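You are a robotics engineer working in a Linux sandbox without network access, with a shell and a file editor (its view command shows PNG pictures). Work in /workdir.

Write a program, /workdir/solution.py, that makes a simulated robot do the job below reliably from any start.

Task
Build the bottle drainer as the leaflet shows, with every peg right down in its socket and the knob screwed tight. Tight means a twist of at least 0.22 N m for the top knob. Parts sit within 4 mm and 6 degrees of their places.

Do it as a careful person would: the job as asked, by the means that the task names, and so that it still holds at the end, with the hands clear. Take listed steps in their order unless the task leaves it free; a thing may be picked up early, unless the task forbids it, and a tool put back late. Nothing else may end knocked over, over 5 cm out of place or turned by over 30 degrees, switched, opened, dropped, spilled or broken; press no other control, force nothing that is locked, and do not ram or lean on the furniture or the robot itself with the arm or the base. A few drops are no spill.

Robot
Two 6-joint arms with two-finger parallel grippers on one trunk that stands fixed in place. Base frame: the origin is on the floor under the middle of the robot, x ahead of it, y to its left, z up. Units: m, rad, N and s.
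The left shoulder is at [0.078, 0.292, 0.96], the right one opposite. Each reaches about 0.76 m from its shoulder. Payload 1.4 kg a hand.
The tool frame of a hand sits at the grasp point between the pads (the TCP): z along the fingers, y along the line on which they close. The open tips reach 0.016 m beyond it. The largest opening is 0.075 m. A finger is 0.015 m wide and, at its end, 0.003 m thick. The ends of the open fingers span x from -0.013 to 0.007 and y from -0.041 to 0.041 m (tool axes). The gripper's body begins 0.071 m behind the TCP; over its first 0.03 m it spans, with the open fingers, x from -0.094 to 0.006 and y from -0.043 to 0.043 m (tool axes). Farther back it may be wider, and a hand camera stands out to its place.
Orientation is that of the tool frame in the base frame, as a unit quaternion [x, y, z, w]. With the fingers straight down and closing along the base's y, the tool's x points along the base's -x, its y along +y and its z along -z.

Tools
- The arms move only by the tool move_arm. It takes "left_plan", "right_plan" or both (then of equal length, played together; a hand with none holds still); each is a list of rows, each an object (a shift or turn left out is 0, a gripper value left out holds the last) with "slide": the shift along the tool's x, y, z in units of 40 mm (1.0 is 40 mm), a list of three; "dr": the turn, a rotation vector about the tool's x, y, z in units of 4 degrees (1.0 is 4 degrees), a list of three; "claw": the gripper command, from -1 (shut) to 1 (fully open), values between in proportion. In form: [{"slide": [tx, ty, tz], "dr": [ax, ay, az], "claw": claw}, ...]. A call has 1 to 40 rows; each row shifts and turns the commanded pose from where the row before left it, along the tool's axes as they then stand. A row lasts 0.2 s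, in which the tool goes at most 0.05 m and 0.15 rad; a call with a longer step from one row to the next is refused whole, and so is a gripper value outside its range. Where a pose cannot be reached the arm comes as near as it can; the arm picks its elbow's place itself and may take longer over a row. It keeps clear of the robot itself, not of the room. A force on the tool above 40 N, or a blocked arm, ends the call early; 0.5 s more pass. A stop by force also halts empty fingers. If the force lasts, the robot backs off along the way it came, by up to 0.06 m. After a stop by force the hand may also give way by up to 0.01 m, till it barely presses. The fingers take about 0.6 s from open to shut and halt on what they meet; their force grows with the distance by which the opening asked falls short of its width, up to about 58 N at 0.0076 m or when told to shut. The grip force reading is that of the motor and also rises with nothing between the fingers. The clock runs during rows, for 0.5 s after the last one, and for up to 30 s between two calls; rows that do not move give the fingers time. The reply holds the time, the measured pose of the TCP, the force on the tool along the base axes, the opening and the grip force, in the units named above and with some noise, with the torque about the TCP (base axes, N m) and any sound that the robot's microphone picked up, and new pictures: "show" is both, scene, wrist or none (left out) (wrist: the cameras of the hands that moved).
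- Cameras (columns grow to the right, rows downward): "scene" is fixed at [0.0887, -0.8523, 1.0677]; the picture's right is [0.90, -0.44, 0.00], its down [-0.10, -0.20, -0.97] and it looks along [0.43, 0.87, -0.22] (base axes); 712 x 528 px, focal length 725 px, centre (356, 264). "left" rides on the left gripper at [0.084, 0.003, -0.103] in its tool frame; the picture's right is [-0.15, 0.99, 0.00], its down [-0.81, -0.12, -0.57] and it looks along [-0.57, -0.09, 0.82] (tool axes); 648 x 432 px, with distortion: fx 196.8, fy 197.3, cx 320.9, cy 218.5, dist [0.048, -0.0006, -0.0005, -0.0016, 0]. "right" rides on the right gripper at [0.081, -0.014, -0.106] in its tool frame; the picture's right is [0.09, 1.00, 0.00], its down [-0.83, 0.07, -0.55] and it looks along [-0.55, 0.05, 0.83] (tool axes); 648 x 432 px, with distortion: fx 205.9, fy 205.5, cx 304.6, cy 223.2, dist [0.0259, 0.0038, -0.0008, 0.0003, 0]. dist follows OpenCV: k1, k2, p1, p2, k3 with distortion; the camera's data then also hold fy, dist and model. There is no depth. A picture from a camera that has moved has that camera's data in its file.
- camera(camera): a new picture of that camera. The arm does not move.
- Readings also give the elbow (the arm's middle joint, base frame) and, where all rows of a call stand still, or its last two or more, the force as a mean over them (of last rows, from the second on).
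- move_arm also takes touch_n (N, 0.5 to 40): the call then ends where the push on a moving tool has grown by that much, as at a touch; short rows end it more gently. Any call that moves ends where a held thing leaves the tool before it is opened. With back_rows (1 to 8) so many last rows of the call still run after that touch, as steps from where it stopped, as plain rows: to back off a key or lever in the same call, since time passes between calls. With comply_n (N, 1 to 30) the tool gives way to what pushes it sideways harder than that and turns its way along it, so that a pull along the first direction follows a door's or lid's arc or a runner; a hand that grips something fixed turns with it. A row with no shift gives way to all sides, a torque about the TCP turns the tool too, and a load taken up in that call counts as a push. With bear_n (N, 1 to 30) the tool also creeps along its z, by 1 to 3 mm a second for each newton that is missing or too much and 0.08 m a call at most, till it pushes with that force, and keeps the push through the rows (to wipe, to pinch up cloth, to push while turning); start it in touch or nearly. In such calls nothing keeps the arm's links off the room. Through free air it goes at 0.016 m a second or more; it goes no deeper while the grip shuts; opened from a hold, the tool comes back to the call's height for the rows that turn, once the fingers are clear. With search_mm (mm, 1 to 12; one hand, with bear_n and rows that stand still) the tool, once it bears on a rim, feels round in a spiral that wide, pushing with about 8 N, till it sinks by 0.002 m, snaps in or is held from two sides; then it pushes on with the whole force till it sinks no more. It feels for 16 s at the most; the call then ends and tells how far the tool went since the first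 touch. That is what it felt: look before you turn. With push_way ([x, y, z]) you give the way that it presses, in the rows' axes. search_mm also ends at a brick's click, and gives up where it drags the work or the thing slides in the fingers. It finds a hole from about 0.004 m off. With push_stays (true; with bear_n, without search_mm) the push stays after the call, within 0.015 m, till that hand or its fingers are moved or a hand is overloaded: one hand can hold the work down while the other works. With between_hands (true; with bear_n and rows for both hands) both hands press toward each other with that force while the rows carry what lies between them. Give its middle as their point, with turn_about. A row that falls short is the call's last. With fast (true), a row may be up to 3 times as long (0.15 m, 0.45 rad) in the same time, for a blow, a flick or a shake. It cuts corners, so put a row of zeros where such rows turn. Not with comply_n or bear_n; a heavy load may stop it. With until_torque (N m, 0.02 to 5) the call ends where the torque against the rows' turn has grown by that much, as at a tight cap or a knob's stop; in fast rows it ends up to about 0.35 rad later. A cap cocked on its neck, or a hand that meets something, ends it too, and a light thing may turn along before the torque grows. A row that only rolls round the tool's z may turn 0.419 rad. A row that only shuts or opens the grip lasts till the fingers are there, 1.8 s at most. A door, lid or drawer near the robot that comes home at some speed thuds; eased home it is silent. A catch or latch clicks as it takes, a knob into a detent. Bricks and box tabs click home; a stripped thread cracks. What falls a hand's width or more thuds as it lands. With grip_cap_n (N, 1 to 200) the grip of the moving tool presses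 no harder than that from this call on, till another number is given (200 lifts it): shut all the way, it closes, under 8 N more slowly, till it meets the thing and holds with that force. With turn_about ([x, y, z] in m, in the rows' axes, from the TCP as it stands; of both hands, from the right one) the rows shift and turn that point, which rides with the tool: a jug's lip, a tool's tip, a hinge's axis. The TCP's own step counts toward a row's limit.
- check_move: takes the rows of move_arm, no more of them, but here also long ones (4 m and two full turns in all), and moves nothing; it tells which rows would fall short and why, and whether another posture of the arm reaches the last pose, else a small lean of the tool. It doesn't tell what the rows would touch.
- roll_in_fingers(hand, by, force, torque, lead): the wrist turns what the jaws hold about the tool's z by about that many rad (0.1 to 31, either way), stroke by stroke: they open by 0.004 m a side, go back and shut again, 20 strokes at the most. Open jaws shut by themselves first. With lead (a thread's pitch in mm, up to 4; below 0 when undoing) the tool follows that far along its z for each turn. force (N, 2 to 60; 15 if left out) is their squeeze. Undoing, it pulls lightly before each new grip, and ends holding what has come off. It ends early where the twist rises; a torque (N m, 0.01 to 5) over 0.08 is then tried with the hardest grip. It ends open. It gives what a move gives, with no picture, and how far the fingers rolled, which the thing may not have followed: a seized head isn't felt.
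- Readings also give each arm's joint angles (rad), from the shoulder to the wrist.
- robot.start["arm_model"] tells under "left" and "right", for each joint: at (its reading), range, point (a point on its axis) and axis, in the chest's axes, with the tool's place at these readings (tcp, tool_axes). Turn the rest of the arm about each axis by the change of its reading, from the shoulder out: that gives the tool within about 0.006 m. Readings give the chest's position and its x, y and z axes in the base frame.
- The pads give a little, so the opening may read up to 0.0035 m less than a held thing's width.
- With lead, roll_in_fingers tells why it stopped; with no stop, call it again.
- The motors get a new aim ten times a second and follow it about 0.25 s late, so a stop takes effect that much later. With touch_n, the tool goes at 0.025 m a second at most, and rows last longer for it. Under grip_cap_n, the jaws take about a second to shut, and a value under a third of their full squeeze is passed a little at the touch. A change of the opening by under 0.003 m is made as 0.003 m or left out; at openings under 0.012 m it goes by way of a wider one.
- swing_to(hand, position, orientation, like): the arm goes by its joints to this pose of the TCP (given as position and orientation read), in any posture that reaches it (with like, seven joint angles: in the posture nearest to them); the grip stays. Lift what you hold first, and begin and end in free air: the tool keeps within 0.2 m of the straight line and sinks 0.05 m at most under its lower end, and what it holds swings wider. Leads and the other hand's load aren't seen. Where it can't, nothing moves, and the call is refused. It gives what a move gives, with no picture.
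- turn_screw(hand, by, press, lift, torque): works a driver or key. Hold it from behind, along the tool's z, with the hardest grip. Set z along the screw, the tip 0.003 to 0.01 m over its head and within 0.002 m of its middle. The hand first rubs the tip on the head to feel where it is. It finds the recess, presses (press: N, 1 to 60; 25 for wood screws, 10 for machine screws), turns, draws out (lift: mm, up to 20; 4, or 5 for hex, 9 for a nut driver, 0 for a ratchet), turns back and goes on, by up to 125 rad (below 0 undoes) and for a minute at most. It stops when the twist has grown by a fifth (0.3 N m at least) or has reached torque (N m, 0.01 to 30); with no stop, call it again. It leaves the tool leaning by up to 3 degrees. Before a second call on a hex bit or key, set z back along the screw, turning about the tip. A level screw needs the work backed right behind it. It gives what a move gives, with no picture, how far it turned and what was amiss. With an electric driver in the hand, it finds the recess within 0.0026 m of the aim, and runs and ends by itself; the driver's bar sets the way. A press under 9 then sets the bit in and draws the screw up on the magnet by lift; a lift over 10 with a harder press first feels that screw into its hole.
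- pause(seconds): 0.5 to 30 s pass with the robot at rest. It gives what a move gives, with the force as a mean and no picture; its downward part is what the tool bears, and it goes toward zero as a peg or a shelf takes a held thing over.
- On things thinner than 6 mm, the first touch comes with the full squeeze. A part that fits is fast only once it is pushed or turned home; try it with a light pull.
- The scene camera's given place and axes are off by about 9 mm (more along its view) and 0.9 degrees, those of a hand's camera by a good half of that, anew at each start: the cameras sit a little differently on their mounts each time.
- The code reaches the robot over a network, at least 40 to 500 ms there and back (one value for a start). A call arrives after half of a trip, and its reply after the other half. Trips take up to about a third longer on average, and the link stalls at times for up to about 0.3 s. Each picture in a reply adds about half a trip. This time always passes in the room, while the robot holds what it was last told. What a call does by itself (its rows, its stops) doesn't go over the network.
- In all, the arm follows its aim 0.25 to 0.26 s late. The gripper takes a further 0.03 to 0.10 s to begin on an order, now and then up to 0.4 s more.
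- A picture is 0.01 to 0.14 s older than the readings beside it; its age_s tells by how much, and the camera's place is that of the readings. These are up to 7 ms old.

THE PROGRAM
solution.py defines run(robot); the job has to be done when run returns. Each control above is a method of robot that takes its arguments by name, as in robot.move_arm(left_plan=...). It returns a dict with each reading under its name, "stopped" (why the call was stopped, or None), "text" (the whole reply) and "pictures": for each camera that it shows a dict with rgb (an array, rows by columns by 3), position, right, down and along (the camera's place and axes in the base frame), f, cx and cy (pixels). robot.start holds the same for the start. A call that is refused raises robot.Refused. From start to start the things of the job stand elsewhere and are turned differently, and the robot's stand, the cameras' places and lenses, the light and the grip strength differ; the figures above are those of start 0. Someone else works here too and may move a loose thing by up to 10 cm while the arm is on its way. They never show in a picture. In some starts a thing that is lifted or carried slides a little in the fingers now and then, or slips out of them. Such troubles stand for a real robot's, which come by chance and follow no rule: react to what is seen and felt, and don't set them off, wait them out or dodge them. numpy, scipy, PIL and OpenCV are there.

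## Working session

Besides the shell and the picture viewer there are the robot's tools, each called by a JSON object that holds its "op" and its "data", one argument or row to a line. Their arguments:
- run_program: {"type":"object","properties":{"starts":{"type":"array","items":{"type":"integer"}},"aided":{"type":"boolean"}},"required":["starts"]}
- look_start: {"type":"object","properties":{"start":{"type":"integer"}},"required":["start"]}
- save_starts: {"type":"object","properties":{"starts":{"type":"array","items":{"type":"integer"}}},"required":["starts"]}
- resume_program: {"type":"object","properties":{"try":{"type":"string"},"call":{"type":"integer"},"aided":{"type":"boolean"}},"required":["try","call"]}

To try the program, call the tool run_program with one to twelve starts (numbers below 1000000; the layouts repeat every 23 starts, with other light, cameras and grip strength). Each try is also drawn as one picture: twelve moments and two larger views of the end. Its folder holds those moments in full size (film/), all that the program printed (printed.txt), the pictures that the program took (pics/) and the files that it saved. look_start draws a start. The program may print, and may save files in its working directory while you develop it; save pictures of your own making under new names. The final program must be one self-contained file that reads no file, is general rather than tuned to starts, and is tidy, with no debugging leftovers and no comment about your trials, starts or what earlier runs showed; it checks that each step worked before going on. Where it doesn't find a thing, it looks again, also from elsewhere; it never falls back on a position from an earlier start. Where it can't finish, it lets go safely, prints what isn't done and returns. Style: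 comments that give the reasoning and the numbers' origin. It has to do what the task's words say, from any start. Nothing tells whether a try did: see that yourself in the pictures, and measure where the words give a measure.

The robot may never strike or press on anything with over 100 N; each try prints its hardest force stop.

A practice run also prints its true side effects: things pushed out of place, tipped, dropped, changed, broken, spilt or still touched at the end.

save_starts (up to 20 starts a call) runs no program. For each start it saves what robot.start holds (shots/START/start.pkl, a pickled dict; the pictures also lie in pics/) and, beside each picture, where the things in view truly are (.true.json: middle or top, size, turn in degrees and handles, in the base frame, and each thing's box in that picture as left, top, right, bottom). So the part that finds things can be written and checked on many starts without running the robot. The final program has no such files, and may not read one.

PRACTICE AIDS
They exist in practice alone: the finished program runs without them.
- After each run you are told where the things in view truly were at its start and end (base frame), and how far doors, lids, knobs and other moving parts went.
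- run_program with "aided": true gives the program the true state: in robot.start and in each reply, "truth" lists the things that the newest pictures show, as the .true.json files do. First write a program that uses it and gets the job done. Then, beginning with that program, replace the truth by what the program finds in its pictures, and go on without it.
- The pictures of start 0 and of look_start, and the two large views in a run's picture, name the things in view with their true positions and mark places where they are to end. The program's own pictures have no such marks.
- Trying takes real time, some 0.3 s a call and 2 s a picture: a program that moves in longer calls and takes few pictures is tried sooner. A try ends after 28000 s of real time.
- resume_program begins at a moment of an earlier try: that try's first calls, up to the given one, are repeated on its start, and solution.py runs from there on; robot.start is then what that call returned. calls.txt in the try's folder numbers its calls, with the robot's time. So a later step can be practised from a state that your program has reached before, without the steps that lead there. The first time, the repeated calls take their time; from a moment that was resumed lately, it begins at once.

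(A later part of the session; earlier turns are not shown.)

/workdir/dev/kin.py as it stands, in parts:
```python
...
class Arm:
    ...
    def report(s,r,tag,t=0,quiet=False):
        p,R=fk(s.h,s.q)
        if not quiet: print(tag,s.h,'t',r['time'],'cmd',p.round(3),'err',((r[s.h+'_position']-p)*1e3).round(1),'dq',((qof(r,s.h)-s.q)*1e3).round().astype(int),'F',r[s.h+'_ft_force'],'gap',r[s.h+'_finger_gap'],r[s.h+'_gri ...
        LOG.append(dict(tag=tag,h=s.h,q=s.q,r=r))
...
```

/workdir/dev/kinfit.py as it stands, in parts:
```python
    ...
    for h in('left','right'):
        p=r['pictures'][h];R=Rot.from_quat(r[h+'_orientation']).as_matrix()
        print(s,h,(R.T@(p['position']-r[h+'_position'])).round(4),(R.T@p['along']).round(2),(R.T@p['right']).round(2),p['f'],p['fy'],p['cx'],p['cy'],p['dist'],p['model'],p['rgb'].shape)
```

```bash
cd /workdir; ls -lt --time-style=full-iso runs/*/log.pkl; cut -c1-170 $(ls -td runs/*start5 | head -1)/printed.txt
```

```text
-rw-r--r-- 1 agent agent 17783462 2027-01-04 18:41:47.569115092 +0000 runs/005_start5/log.pkl
-rw-r--r-- 1 agent agent 16915033 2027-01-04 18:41:32.933115749 +0000 runs/005_start10/log.pkl
-rw-r--r-- 1 agent agent  8413393 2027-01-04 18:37:50.993125716 +0000 runs/004_start1/log.pkl
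knob [ 0.59115758 -0.40435568  0.734     ]
home left t 5.8 cmd [0.33 0.42 1.  ] err [-1.  -0.7 -1.2] dq [ 6 11 -7 14  9  6] F [1.2, -0.2, 0.4] gap 0.075 0.0 None
home right t 10.6 cmd [ 0.33 -0.42  1.  ] err [-0.9  0.5 -1.6] dq [ 6  6 -2  7 13 11] F [1.2, -0.7, 1.5] gap 0.075 0.0 None
over right t 17.5 cmd [ 0.661 -0.255  0.99 ] err [-3.8 -2.3  4.6] dq [ -3 -22  21   2  -2  -7] F [-7.3, -1.5, -1.4] gap 0.075 0.1 None
no ik green hub
no ik green hub
no ik green hub
green hub right t 22.6 cmd [ 0.599 -0.26   0.838] err [-1.3 -1.3 -8.1] dq [ -3  17 -16  27  -2  -2] F [2.5, 0.2, -1.2] gap 0.075 0.0 None
over right t 26.6 cmd [ 0.631 -0.255  0.99 ] err [-0.2 -2.6  1.4] dq [ -6 -14  23 -19  -5  -5] F [-1.7, 0.5, -0.4] gap 0.075 0.0 None
home right t 32.5 cmd [ 0.33 -0.42  1.  ] err [ 2.7 -2.9  0.1] dq [ -3  13 -13  -2   6   3] F [3.7, -0.6, 1.4] gap 0.075 0.0 None
over left t 38.9 cmd [0.614 0.155 0.99 ] err [-5.4  3.5  4.1] dq [ -6 -23  20   9  -9  -2] F [-3.6, 1.1, -1.6] gap 0.075 0.0 None
red hub left t 41.3 cmd [0.634 0.15  0.805] err [1.  0.2 7.6] dq [ -3 -22  17  -9  -9   0] F [-5.7, 2.4, -0.1] gap 0.075 0.1 None
no ik red hub
no ik red hub
red hub left t 47.6 cmd [0.554 0.171 0.838] err [ 2.1  0.2 -4.9] dq [ -1  19 -11  -1  -2   0] F [3.1, 0.1, -1.1] gap 0.075 0.0 None
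over left t 51.3 cmd [0.584 0.155 0.99 ] err [  0.6   1.6 -10.8] dq [ -6  11  20 -18  -9  -3] F [2.4, -0.5, 0.8] gap 0.075 0.0 None
home left t 57.0 cmd [0.33 0.42 1.  ] err [4.1 2.4 0.3] dq [-1 11 -9 -9  4  4] F [2.6, 1.2, 1.1] gap 0.075 0.0 None
over left t 61.6 cmd [0.468 0.112 0.99 ] err [-5.6  5.  -1.5] dq [ -8 -18  18  14  -7  -7] F [-3.1, 2.6, -1.6] gap 0.075 0.0 None
wooden spacer left t 63.4 cmd [0.458 0.117 0.864] err [1.8 0.4 3.3] dq [ -4 -14  11 -16  -4  -5] F [-1.9, -0.3, 0.9] gap 0.075 0.1 None
wooden spacer left t 66.9 cmd [0.416 0.116 0.88 ] err [-1.5  2.4 -4.9] dq [ -4  13  -5  12  -9 -10] F [1.7, 0.1, -0.7] gap 0.075 0.0 None
over left t 69.4 cmd [0.438 0.112 0.99 ] err [-0.3 -0.1 -8.7] dq [  4   8  21 -22  10   5] F [1.3, -0.7, -2.1] gap 0.075 0.0 None
home left t 73.6 cmd [0.33 0.42 1.  ] err [ 2.7  0.2 -2.2] dq [  6   4   5 -14   7   8] F [1.8, 0.1, -0.5] gap 0.075 0.0 None
over right t 78.4 cmd [ 0.591 -0.404  0.99 ] err [-3.2 -0.5  2.3] dq [ -3 -10   3  13  -4  -5] F [-4.8, -0.1, -1.2] gap 0.075 0.1 None
knob right t 80.6 cmd [ 0.611 -0.408  0.789] err [-1.9 -2.4  5.6] dq [ -5 -12   1  16  -2  -3] F [-3.3, 0.2, 0.1] gap 0.075 0.0 None
no ik knob
knob right t 84.5 cmd [ 0.583 -0.398  0.793] err [ 1.5 -2.1  5.7] dq [ -4 -20  18 -15  -8  -8] F [-2.0, 1.3, 0.3] gap 0.075 0.1 None
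knob right t 92.8 cmd [ 0.53  -0.392  0.822] err [ 2.3 -0.8 -3. ] dq [  0  15 -15   3   3   9] F [2.7, 0.1, -0.9] gap 0.075 0.0 None
over right t 96.7 cmd [ 0.561 -0.404  0.99 ] err [  1.    1.5 -11.1] dq [ 4 21  3 -5  3  8] F [0.2, 0.1, -1.5] gap 0.075 0.1 None
home right t 100.9 cmd [ 0.33 -0.42  1.  ] err [ 3.6 -2.7  0.6] dq [  3  15 -14  -2   9   6] F [3.0, -0.6, 1.4] gap 0.075 0.1 None
over right t 106.6 cmd [ 0.501 -0.036  0.99 ] err [-2.7 -7.4  0.6] dq [-12 -15  10  17 -11 -12] F [-3.1, -2.6, -1.3] gap 0.075 0.1 None
drip dish right t 110.2 cmd [ 0.524 -0.022  0.954] err [ 2.3 -2.   6.2] dq [-5 -7 -9  3 -4 -5] F [-1.7, -1.0, -0.2] gap 0.075 0.1 None
no ik drip dish
no ik drip dish
no ik drip dish
drip dish right t 115.9 cmd [ 0.503 -0.035  0.966] err [ 1.6 -2.2 -6.4] dq [ -7  15 -12  18  -4   2] F [2.3, 0.0, -0.1] gap 0.075 0.1 None
drip dish right t 119.8 cmd [ 0.475 -0.051  0.961] err [ 1.7 -1.3 -2.2] dq [-5 -3 -8 29  0  3] F [1.5, -0.1, -1.6] gap 0.075 0.0 None
no ik drip dish
over right t 124.9 cmd [ 0.471 -0.036  0.99 ] err [ 0.8 -3.6 -1.2] dq [-9  0  2  4 -6 -8] F [1.1, 0.3, 0.0] gap 0.075 0.1 None
claw right t 126.1 cmd [ 0.471 -0.036  0.99 ] err [ 0.8 -3.4 -1.4] dq [-9  0  2  4 -6 -8] F [-0.8, -1.5, -1.5] gap 0.075 0.1 None
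claw right t 127.6 cmd [ 0.471 -0.036  0.99 ] err [ 0.9 -3.4 -1.4] dq [ -9   0   2   4  -8 -10] F [0.3, -0.2, -0.7] gap 0.0381 0.0 None
claw right t 129.1 cmd [ 0.471 -0.036  0.99 ] err [ 0.2 -3.6 -0.8] dq [ -9   0  -3  11  -8 -10] F [-0.4, -0.4, -0.8] gap 0.015 0.0 None
claw right t 130.6 cmd [ 0.471 -0.036  0.99 ] err [ 0.  -3.2 -0.8] dq [-7  0 -1 11 -6 -4] F [-0.1, -0.4, 0.3] gap 0.0 42.2 None
claw right t 132.2 cmd [ 0.471 -0.036  0.99 ] err [ 0.3 -3.3 -0.7] dq [-9  0 -1 11 -8 -4] F [-0.2, -0.8, -0.7] gap 0.075 0.0 None
home right t 137.9 cmd [ 0.33 -0.42  1.  ] err [ 3.7 -3.5  0.1] dq [ -1  20 -18   1   7   6] F [2.2, -0.4, 1.9] gap 0.075 0.0 None
fr right t 142.1 cmd [ 0.5  -0.25  0.95] err [-4.8 -2.7  2.1] dq [ -8 -11   5  16 -12  -7] F [-4.6, -1.1, -2.7] gap 0.075 0.1 None
j0 0.03 right t 142.9 cmd [ 0.498 -0.237  0.95 ] err [-3.5 -3.   2.9] dq [ -8 -13   5  13 -12  -5] F [-1.7, -0.1, -0.4] gap 0.075 0.2 None
j0 0.005 right t 143.7 cmd [ 0.498 -0.235  0.95 ] err [-2.8 -1.9  3.1] dq [ -6 -11   3   9 -10  -3] F [-2.7, -1.4, -0.8] gap 0.075 0.1 None
j0 0.005 right t 144.4 cmd [ 0.498 -0.232  0.95 ] err [-2.1 -2.9  3.1] dq [ -9  -9   0  13 -10  -3] F [0.6, -0.1, 0.8] gap 0.075 0.2 None
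j0 -0.01 right t 145.2 cmd [ 0.498 -0.237  0.95 ] err [-2.8  0.   3. ] dq [ -3  -9   0  13 -10  -3] F [-2.6, -0.7, -1.4] gap 0.075 0.1 None
j0 -0.01 right t 146.0 cmd [ 0.499 -0.241  0.95 ] err [-2.8  0.7  2.9] dq [  0  -9  -2  13 -10  -3] F [-2.4, 0.7, -0.4] gap 0.075 0.2 None
j0 -0.02 right t 146.8 cmd [ 0.5  -0.25  0.95] err [-2.8  0.8  3. ] dq [-1 -9 -2 13 -8 -3] F [0.8, -0.2, 0.1] gap 0.075 0.0 None
j0 -0.005 right t 147.5 cmd [ 0.5   -0.252  0.95 ] err [-2.8  1.6  3.3] dq [ 1 -8 -2 13 -8 -3] F [-2.8, 0.1, -1.0] gap 0.075 0.1 None
j0 -0.005 right t 148.3 cmd [ 0.5   -0.254  0.95 ] err [-2.7  0.5  3.2] dq [-1 -9 -2 13 -8 -3] F [-0.5, 0.4, 0.5] gap 0.075 0.0 None
j1 0.03 right t 149.2 cmd [ 0.5   -0.254  0.937] err [-1.6  1.   5.6] dq [  1 -13  -2   9  -8  -3] F [-4.0, 0.0, -1.1] gap 0.075 0.1 None
j1 0.005 right t 149.9 cmd [ 0.5   -0.254  0.935] err [-1.6  0.6  5.9] dq [ -1 -15  -2   9  -8  -3] F [-0.7, 0.2, 0.7] gap 0.075 0.0 None
j1 0.005 right t 150.7 cmd [ 0.5   -0.254  0.933] err [-1.4  0.6  6. ] dq [ -1 -14  -2   9  -8  -3] F [0.8, -0.1, 0.5] gap 0.075 0.1 None
j1 -0.01 right t 151.5 cmd [ 0.5   -0.254  0.937] err [-1.3  0.4  2.8] dq [-1 -4 -6 13 -8 -3] F [1.4, 0.3, 0.6] gap 0.075 0.0 None
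j1 -0.01 right t 152.2 cmd [ 0.5   -0.254  0.942] err [-1.4  0.3 -1.3] dq [-1  6 -6 13 -7 -3] F [-0.3, 0.2, -0.5] gap 0.075 0.1 None
j1 -0.02 right t 153.0 cmd [ 0.5   -0.254  0.95 ] err [-1.3  0.4 -7.9] dq [-1 22 -7 11 -8 -3] F [1.8, 0.3, -1.6] gap 0.075 0.0 None
j1 -0.005 right t 153.8 cmd [ 0.501 -0.254  0.952] err [ -1.3   0.1 -10. ] dq [-1 27 -7 13 -8 -3] F [1.5, 0.9, 0.8] gap 0.075 0.0 None
j1 -0.005 right t 154.6 cmd [ 0.501 -0.254  0.954] err [-1.2  0.8 -7.2] dq [ 2 20 -7 11 -3 -3] F [2.8, 0.9, 0.7] gap 0.075 0.0 None
j2 0.03 right t 155.4 cmd [ 0.493 -0.255  0.945] err [ 0.1  0.9 -1.7] dq [ 2  8 -6  6 -3 -2] F [-2.1, 0.3, -1.0] gap 0.075 0.0 None
j2 0.005 right t 156.2 cmd [ 0.492 -0.255  0.943] err [ 0.8  0.1 -0.5] dq [-1  8 -9  6 -5 -2] F [0.8, 0.9, 1.3] gap 0.075 0.0 None
j2 0.005 right t 157.0 cmd [ 0.49  -0.255  0.942] err [-0.4  0.2 -1.9] dq [-1  8 -5  4 -5 -2] F [2.8, 0.5, 1.0] gap 0.075 0.2 None
j2 -0.01 right t 157.8 cmd [ 0.493 -0.255  0.945] err [-2.  -0.3 -2.8] dq [-1  8 -4 11 -5 -2] F [-2.0, -0.8, -1.5] gap 0.075 0.0 None
j2 -0.01 right t 158.5 cmd [ 0.496 -0.255  0.948] err [-2.9  0.9 -4. ] dq [ 2  8  1  9 -3 -2] F [3.2, 0.3, 0.7] gap 0.075 0.1 None
j2 -0.02 right t 159.3 cmd [ 0.501 -0.254  0.954] err [-2.1 -0.3 -3. ] dq [-1  8 -4 13 -5 -2] F [-1.6, 0.2, -1.9] gap 0.075 0.1 None
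j2 -0.005 right t 160.1 cmd [ 0.502 -0.254  0.956] err [-2.8 -0.  -4.2] dq [-1  8  1  9 -5 -2] F [0.1, -0.2, 0.0] gap 0.075 0.0 None
j2 -0.005 right t 160.8 cmd [ 0.503 -0.254  0.957] err [-1.4  0.4 -2.2] dq [ 1  8 -6 11 -5 -2] F [-1.5, -0.1, -1.4] gap 0.075 0.0 None
j3 0.03 right t 161.6 cmd [ 0.496 -0.255  0.956] err [ 1.   0.1 -1.7] dq [-1  8 -6  2 -5 -2] F [-2.4, -0.1, -0.2] gap 0.075 0.1 None
j3 0.005 right t 162.4 cmd [ 0.495 -0.255  0.955] err [ 1.9  0.  -1.4] dq [-1  8 -6 -3 -5 -2] F [0.8, -0.4, -0.2] gap 0.075 0.1 None
j3 0.005 right t 163.2 cmd [ 0.494 -0.255  0.955] err [-0.5 -0.2 -1.4] dq [-1  8 -8  9 -5 -2] F [3.1, 0.6, 0.3] gap 0.075 0.0 None
j3 -0.01 right t 163.9 cmd [ 0.496 -0.255  0.956] err [-1.7 -0.1 -1.9] dq [-1  8 -8 14 -5 -2] F [1.7, 0.5, 0.5] gap 0.075 0.1 None
j3 -0.01 right t 164.7 cmd [ 0.498 -0.255  0.956] err [-3.7 -0.2 -2.6] dq [-1  8 -8 22 -5 -2] F [-1.7, -1.0, -0.3] gap 0.075 0.1 None
j3 -0.02 right t 165.5 cmd [ 0.503 -0.254  0.957] err [-3.2 -0.3 -2.4] dq [-1  8 -8 21 -3 -2] F [-0.9, -0.4, 0.6] gap 0.075 0.0 None
j3 -0.005 right t 166.2 cmd [ 0.504 -0.254  0.958] err [-4.2 -0.6 -2.7] dq [-1  8 -8 26 -5 -2] F [-1.0, 0.0, -1.4] gap 0.075 0.0 None
j3 -0.005 right t 167.0 cmd [ 0.505 -0.254  0.958] err [-1.2  0.3 -1.7] dq [-1  8 -8 12 -5 -2] F [-1.5, 0.5, -1.2] gap 0.075 0.0 None
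j4 0.03 right t 167.8 cmd [ 0.506 -0.259  0.958] err [-1.3  0.8 -1.3] dq [ -1   8 -10  16  -9  -2] F [-0.4, 0.0, 0.5] gap 0.075 0.1 None
j4 0.005 right t 168.6 cmd [ 0.506 -0.26   0.958] err [-1.5  1.1 -1.2] dq [ -3   8 -10  16 -15  -2] F [1.6, -0.3, -0.4] gap 0.075 0.0 None
j4 0.005 right t 169.3 cmd [ 0.506 -0.261  0.958] err [-1.4  0.7 -1.2] dq [ -1   8 -10  16  -8  -2] F [-1.7, 0.3, -1.0] gap 0.075 0.0 None
j4 -0.01 right t 170.1 cmd [ 0.506 -0.259  0.958] err [-1.2 -1.  -1.1] dq [ -1   8 -10  16  -2  -2] F [0.9, 0.4, -0.9] gap 0.075 0.0 None
j4 -0.01 right t 170.9 cmd [ 0.506 -0.257  0.958] err [-1.2 -0.8 -0.9] dq [ -1   8 -10  16   1  -2] F [2.2, 1.2, -0.1] gap 0.075 0.2 None
j4 -0.02 right t 171.7 cmd [ 0.505 -0.254  0.958] err [-0.4 -1.6 -1.2] dq [ -1   8 -10  12   4  -2] F [1.7, -0.3, 0.9] gap 0.075 0.0 None
j4 -0.005 right t 172.4 cmd [ 0.505 -0.253  0.958] err [-0.2 -2.4 -1.4] dq [ -3   8 -10  12   4  -2] F [-2.1, 0.4, -1.0] gap 0.075 0.1 None
j4 -0.005 right t 173.2 cmd [ 0.505 -0.252  0.958] err [-0.3 -2.6 -1.4] dq [ -3   8 -10  12   5  -2] F [-0.5, -0.5, 0.2] gap 0.075 0.0 None
j5 0.03 right t 174.0 cmd [ 0.505 -0.251  0.958] err [-0.5 -2.7 -1.1] dq [ -3   8 -10  12   3 -16] F [1.7, 0.6, 0.5] gap 0.075 0.0 None
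j5 0.005 right t 174.7 cmd [ 0.505 -0.251  0.958] err [-0.7 -1.9 -1.4] dq [ -3   8 -10  12   2  -9] F [-0.5, 0.5, -0.8] gap 0.075 0.1 None
j5 0.005 right t 175.5 cmd [ 0.505 -0.251  0.958] err [-0.7 -1.4 -1.1] dq [ -1   8 -10  12   2 -12] F [0.0, -0.4, 0.0] gap 0.075 0.1 None
j5 -0.01 right t 176.3 cmd [ 0.505 -0.251  0.958] err [-0.4 -1.  -1. ] dq [ -1   8 -10  10   2  -2] F [1.8, 1.0, 0.6] gap 0.075 0.1 None
j5 -0.01 right t 177.1 cmd [ 0.505 -0.251  0.958] err [-0.5 -0.7 -1. ] dq [ -1   8 -10  10   2   5] F [1.3, 0.4, 0.1] gap 0.075 0.0 None
j5 -0.02 right t 177.8 cmd [ 0.505 -0.252  0.958] err [-0.5 -0.9 -1.2] dq [ -3   8 -10  12   2  11] F [-0.2, -0.5, -0.7] gap 0.075 0.1 None
j5 -0.005 right t 178.6 cmd [ 0.505 -0.253  0.958] err [-0.5 -0.3 -1.1] dq [  1   8 -10  12   2   5] F [-1.0, 0.2, -0.7] gap 0.075 0.1 None
j5 -0.005 right t 179.4 cmd [ 0.505 -0.253  0.958] err [-0.6 -0.8 -1.1] dq [ -1   8 -10  12   2  10] F [-0.4, -0.8, -0.9] gap 0.075 0.0 None
```

```bash
cd /workdir; cat > dev/ld.py <<'E'
import pickle,numpy as np,cv2,glob
def pics(run):
    out=[]
    for e in pickle.load(open(f'/workdir/runs/{run}/log.pkl','rb')):
        for c,p in (e['r'].get('pictures') or {}).items(): out.append((e['tag'],c,p,e))
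    return out
def proj(p,X):
    X=np.atleast_2d(X)-p['position'];x=X@p['right']/(X@p['along']);y=X@p['down']/(X@p['along'])
    k=p.get('dist',np.zeros(5));r=x*x+y*y;g=1+k[0]*r+k[1]*r*r
    return np.c_[p['cx']+p['f']*(x*g+2*k[2]*x*y+k[3]*(r+2*x*x)),p['cy']+p.get('fy',p['f'])*(y*g+k[2]*(r+2*y*y)+2*k[3]*x*y)]
def mont(ims,n,fn):
    h=max(i.shape[0] for i in ims);w=max(i.shape[1] for i in ims)
    ims=[cv2.copyMakeBorder(i,0,h-i.shape[0],0,w-i.shape[1],0) for i in ims]
    while len(ims)%n: ims.append(np.zeros_like(ims[0]))
    cv2.imwrite('/workdir/dev/'+fn,np.vstack([np.hstack(ims[i:i+n]) for i in range(0,len(ims),n)])[:,:,::-1])
def lab(im,t):
    im=np.ascontiguousarray(im).copy();cv2.putText(im,str(t),(5,20),0,0.6,(255,255,0),2);return im
E
cd dev; python3 - <<'E'
from ld import *
P=pics('005_start5')
mont([lab(p['rgb'],f'{i} {t} {c}') for i,(t,c,p,e) in enumerate(P) if i in (4,5,7,9,10,12,13,14,18)],3,'a.jpg')
for r in ('005_start5','005_start10'): print([(i,t) for i,(t,c,p,e) in enumerate(pics(r))])
E
```

```text
[(0, 'start'), (1, 'start'), (2, 'start'), (3, 'scene'), (4, 'green hub'), (5, 'red hub'), (6, 'red hub'), (7, 'wooden spacer'), (8, 'wooden spacer'), (9, 'knob'), (10, 'knob'), (11, 'knob'), (12, 'drip dish'), (13, 'drip dish'), (14, 'drip dish'), (15, 'claw'), (16, 'claw'), (17, 'claw'), (18, 'claw'), (19, 'claw')]
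[(0, 'start'), (1, 'start'), (2, 'start'), (3, 'scene'), (4, 'green hub'), (5, 'red hub'), (6, 'wooden spacer'), (7, 'wooden spacer'), (8, 'knob'), (9, 'drip dish'), (10, 'drip dish'), (11, 'drip dish'), (12, 'drip dish'), (13, 'drip dish'), (14, 'claw'), (15, 'claw'), (16, 'claw'), (17, 'claw'), (18, 'claw')]
```

View /workdir/dev/a.jpg

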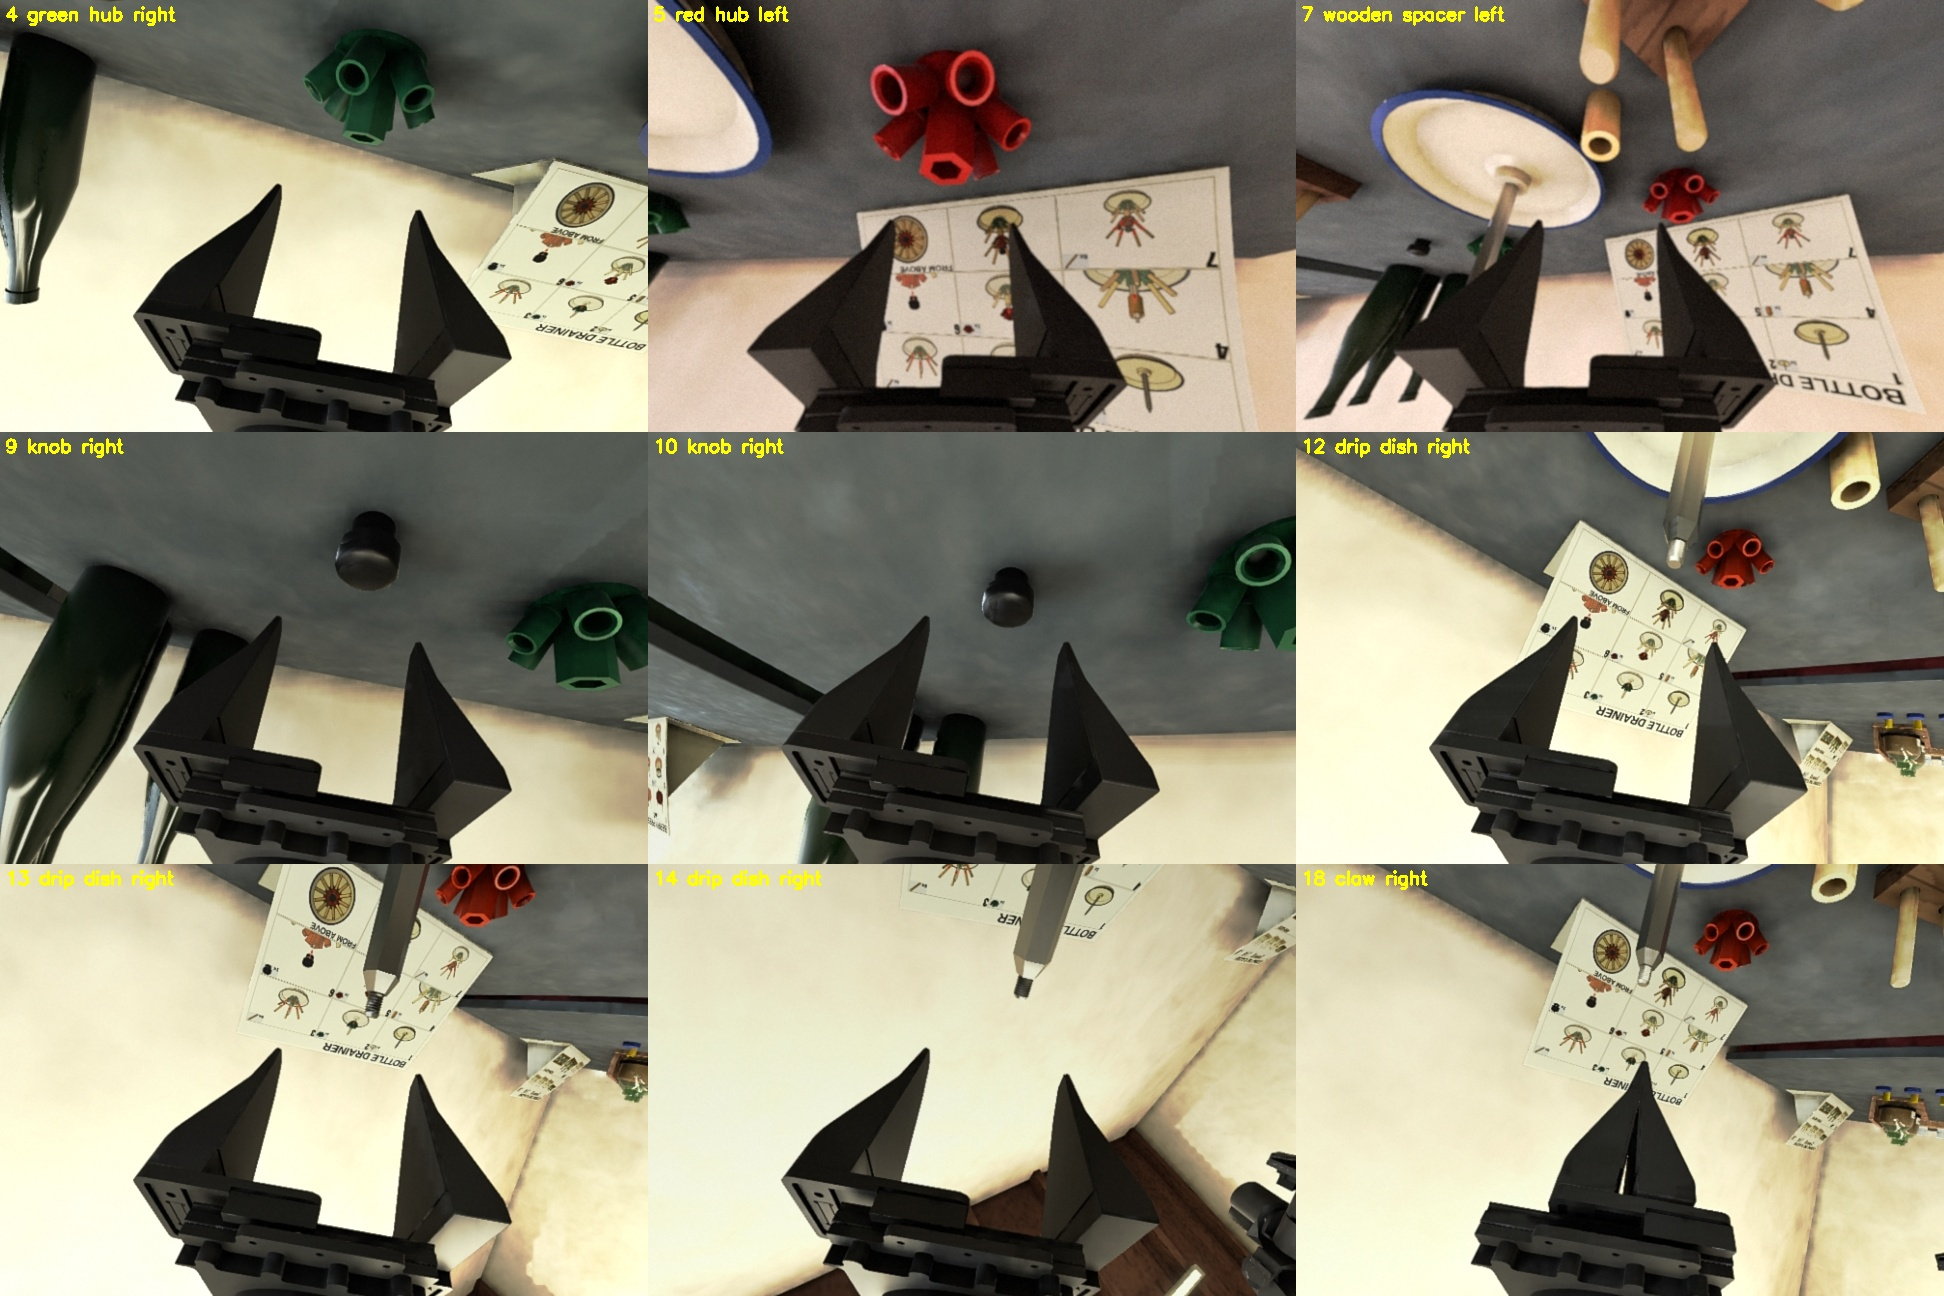

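```bash
cd /workdir/dev; python3 - <<'E'
from ld import *
P=pics('005_start5');Q=pics('005_start10')
def crop(im,c,r,n=480):
    M=np.float32([[n/2/r,0,n/2-c[0]*n/2/r],[0,n/2/r,n/2-c[1]*n/2/r]])
    o=cv2.warpAffine(im,M,(n,n),flags=cv2.INTER_CUBIC)
    return (255*(o/255.)**0.7).astype(np.uint8)
S=lambda s:cv2.imread(f'/workdir/shots/{s}/pics/000_scene.png')[:,:,::-1]
mont([crop(P[4][2]['rgb'],(370,85),75),crop(P[5][2]['rgb'],(303,115),90),crop(S(17),(467,478),68),crop(S(8),(131,430),58),
 crop(P[9][2]['rgb'],(368,118),50),crop(S(8),(421,467),32),crop(P[13][2]['rgb'],(380,120),45),crop(P[12][2]['rgb'],(558,45),45),
 crop(S(10),(320,330),105),crop(S(10),(320,350),35),crop(S(20),(325,400),110),crop(S(18),(216,415),26)],4,'a.jpg')
E
```

```text
(no output)
```

View /workdir/dev/a.jpg

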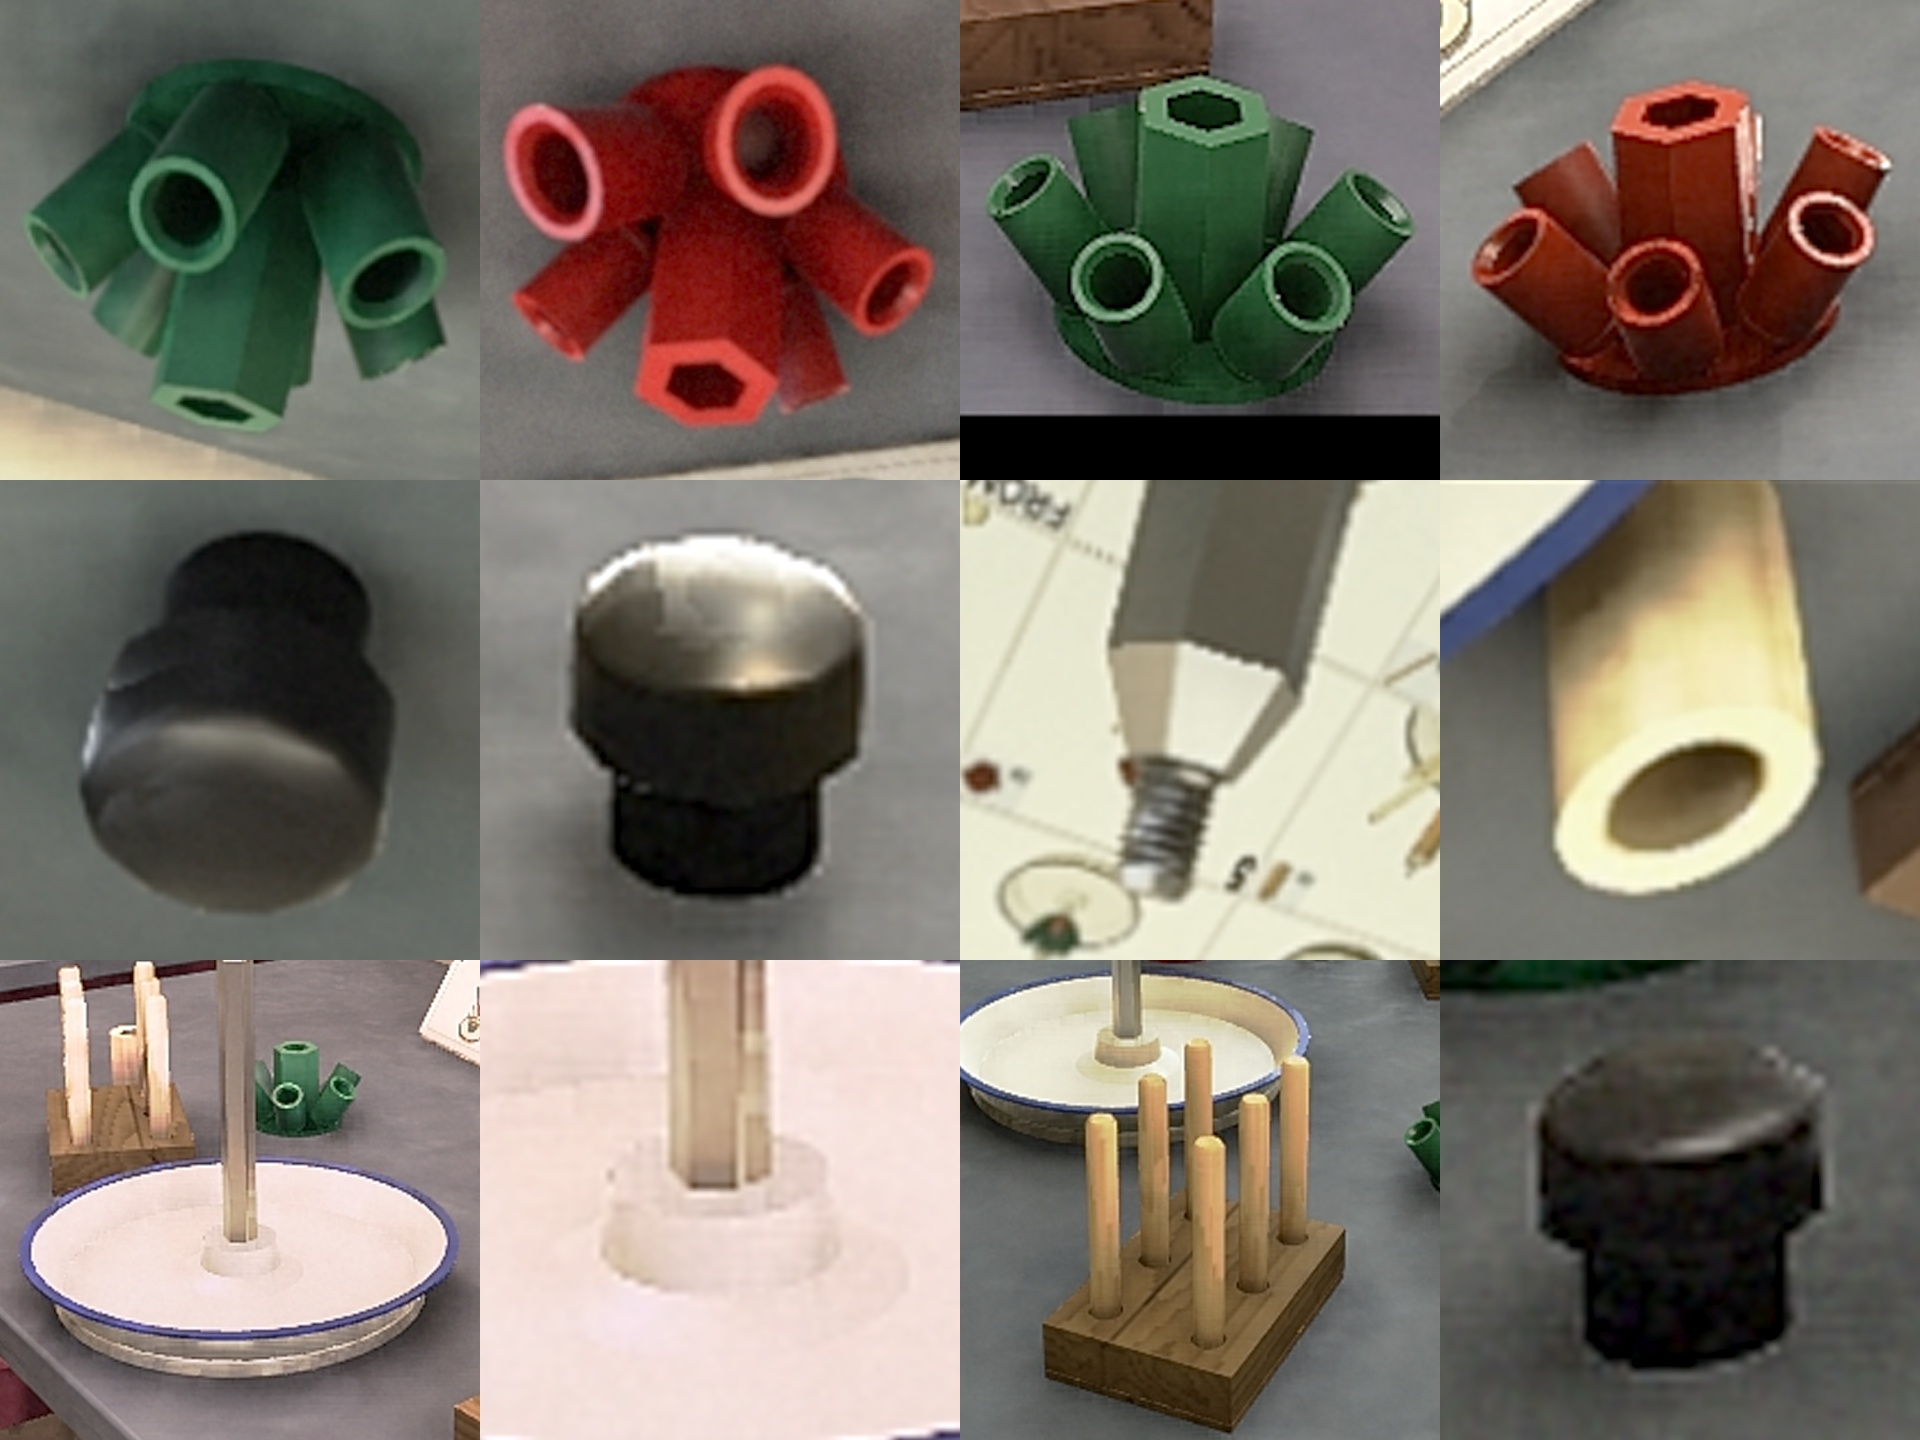

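```bash
cd /workdir/dev; cat >> ld.py <<'E'
def crop(im,c,r,n=480,gam=0.7,grid=0):
    k=n/2/r
    M=np.float32([[k,0,n/2-c[0]*k],[0,k,n/2-c[1]*k]])
    o=cv2.warpAffine(im,M,(n,n),flags=cv2.INTER_CUBIC)
    o=(255*(o/255.)**gam).astype(np.uint8)
    if grid:
        for ax in (0,1):
            for g in range(int((c[ax]-r)//grid+1)*grid,int(c[ax]+r),grid):
                t=int(round((g-c[ax])*k+n/2))
                cv2.putText(o,str(g),(t+2,12) if ax==0 else (2,t-2),0,0.4,(255,0,0),1)
                if ax==0: o[::4,t%n]=(0,200,255)
                else: o[t%n,::4]=(0,200,255)
    return o
S=lambda s,c='scene':cv2.imread(f'/workdir/shots/{s}/pics/000_{c}.png')[:,:,::-1]
E
python3 - <<'E'
from ld import *
P=pics('005_start5')
mont([crop(P[15][2]['rgb'],(235,290),115,800,0.5,20),crop(P[15][2]['rgb'],(410,305),115,800,0.5,20),crop(P[17][2]['rgb'],(335,295),115,800,0.5,20),crop(S(17),(270,110),150,800,0.55,40)],2,'a.jpg')
E
```

```text
(no output)
```

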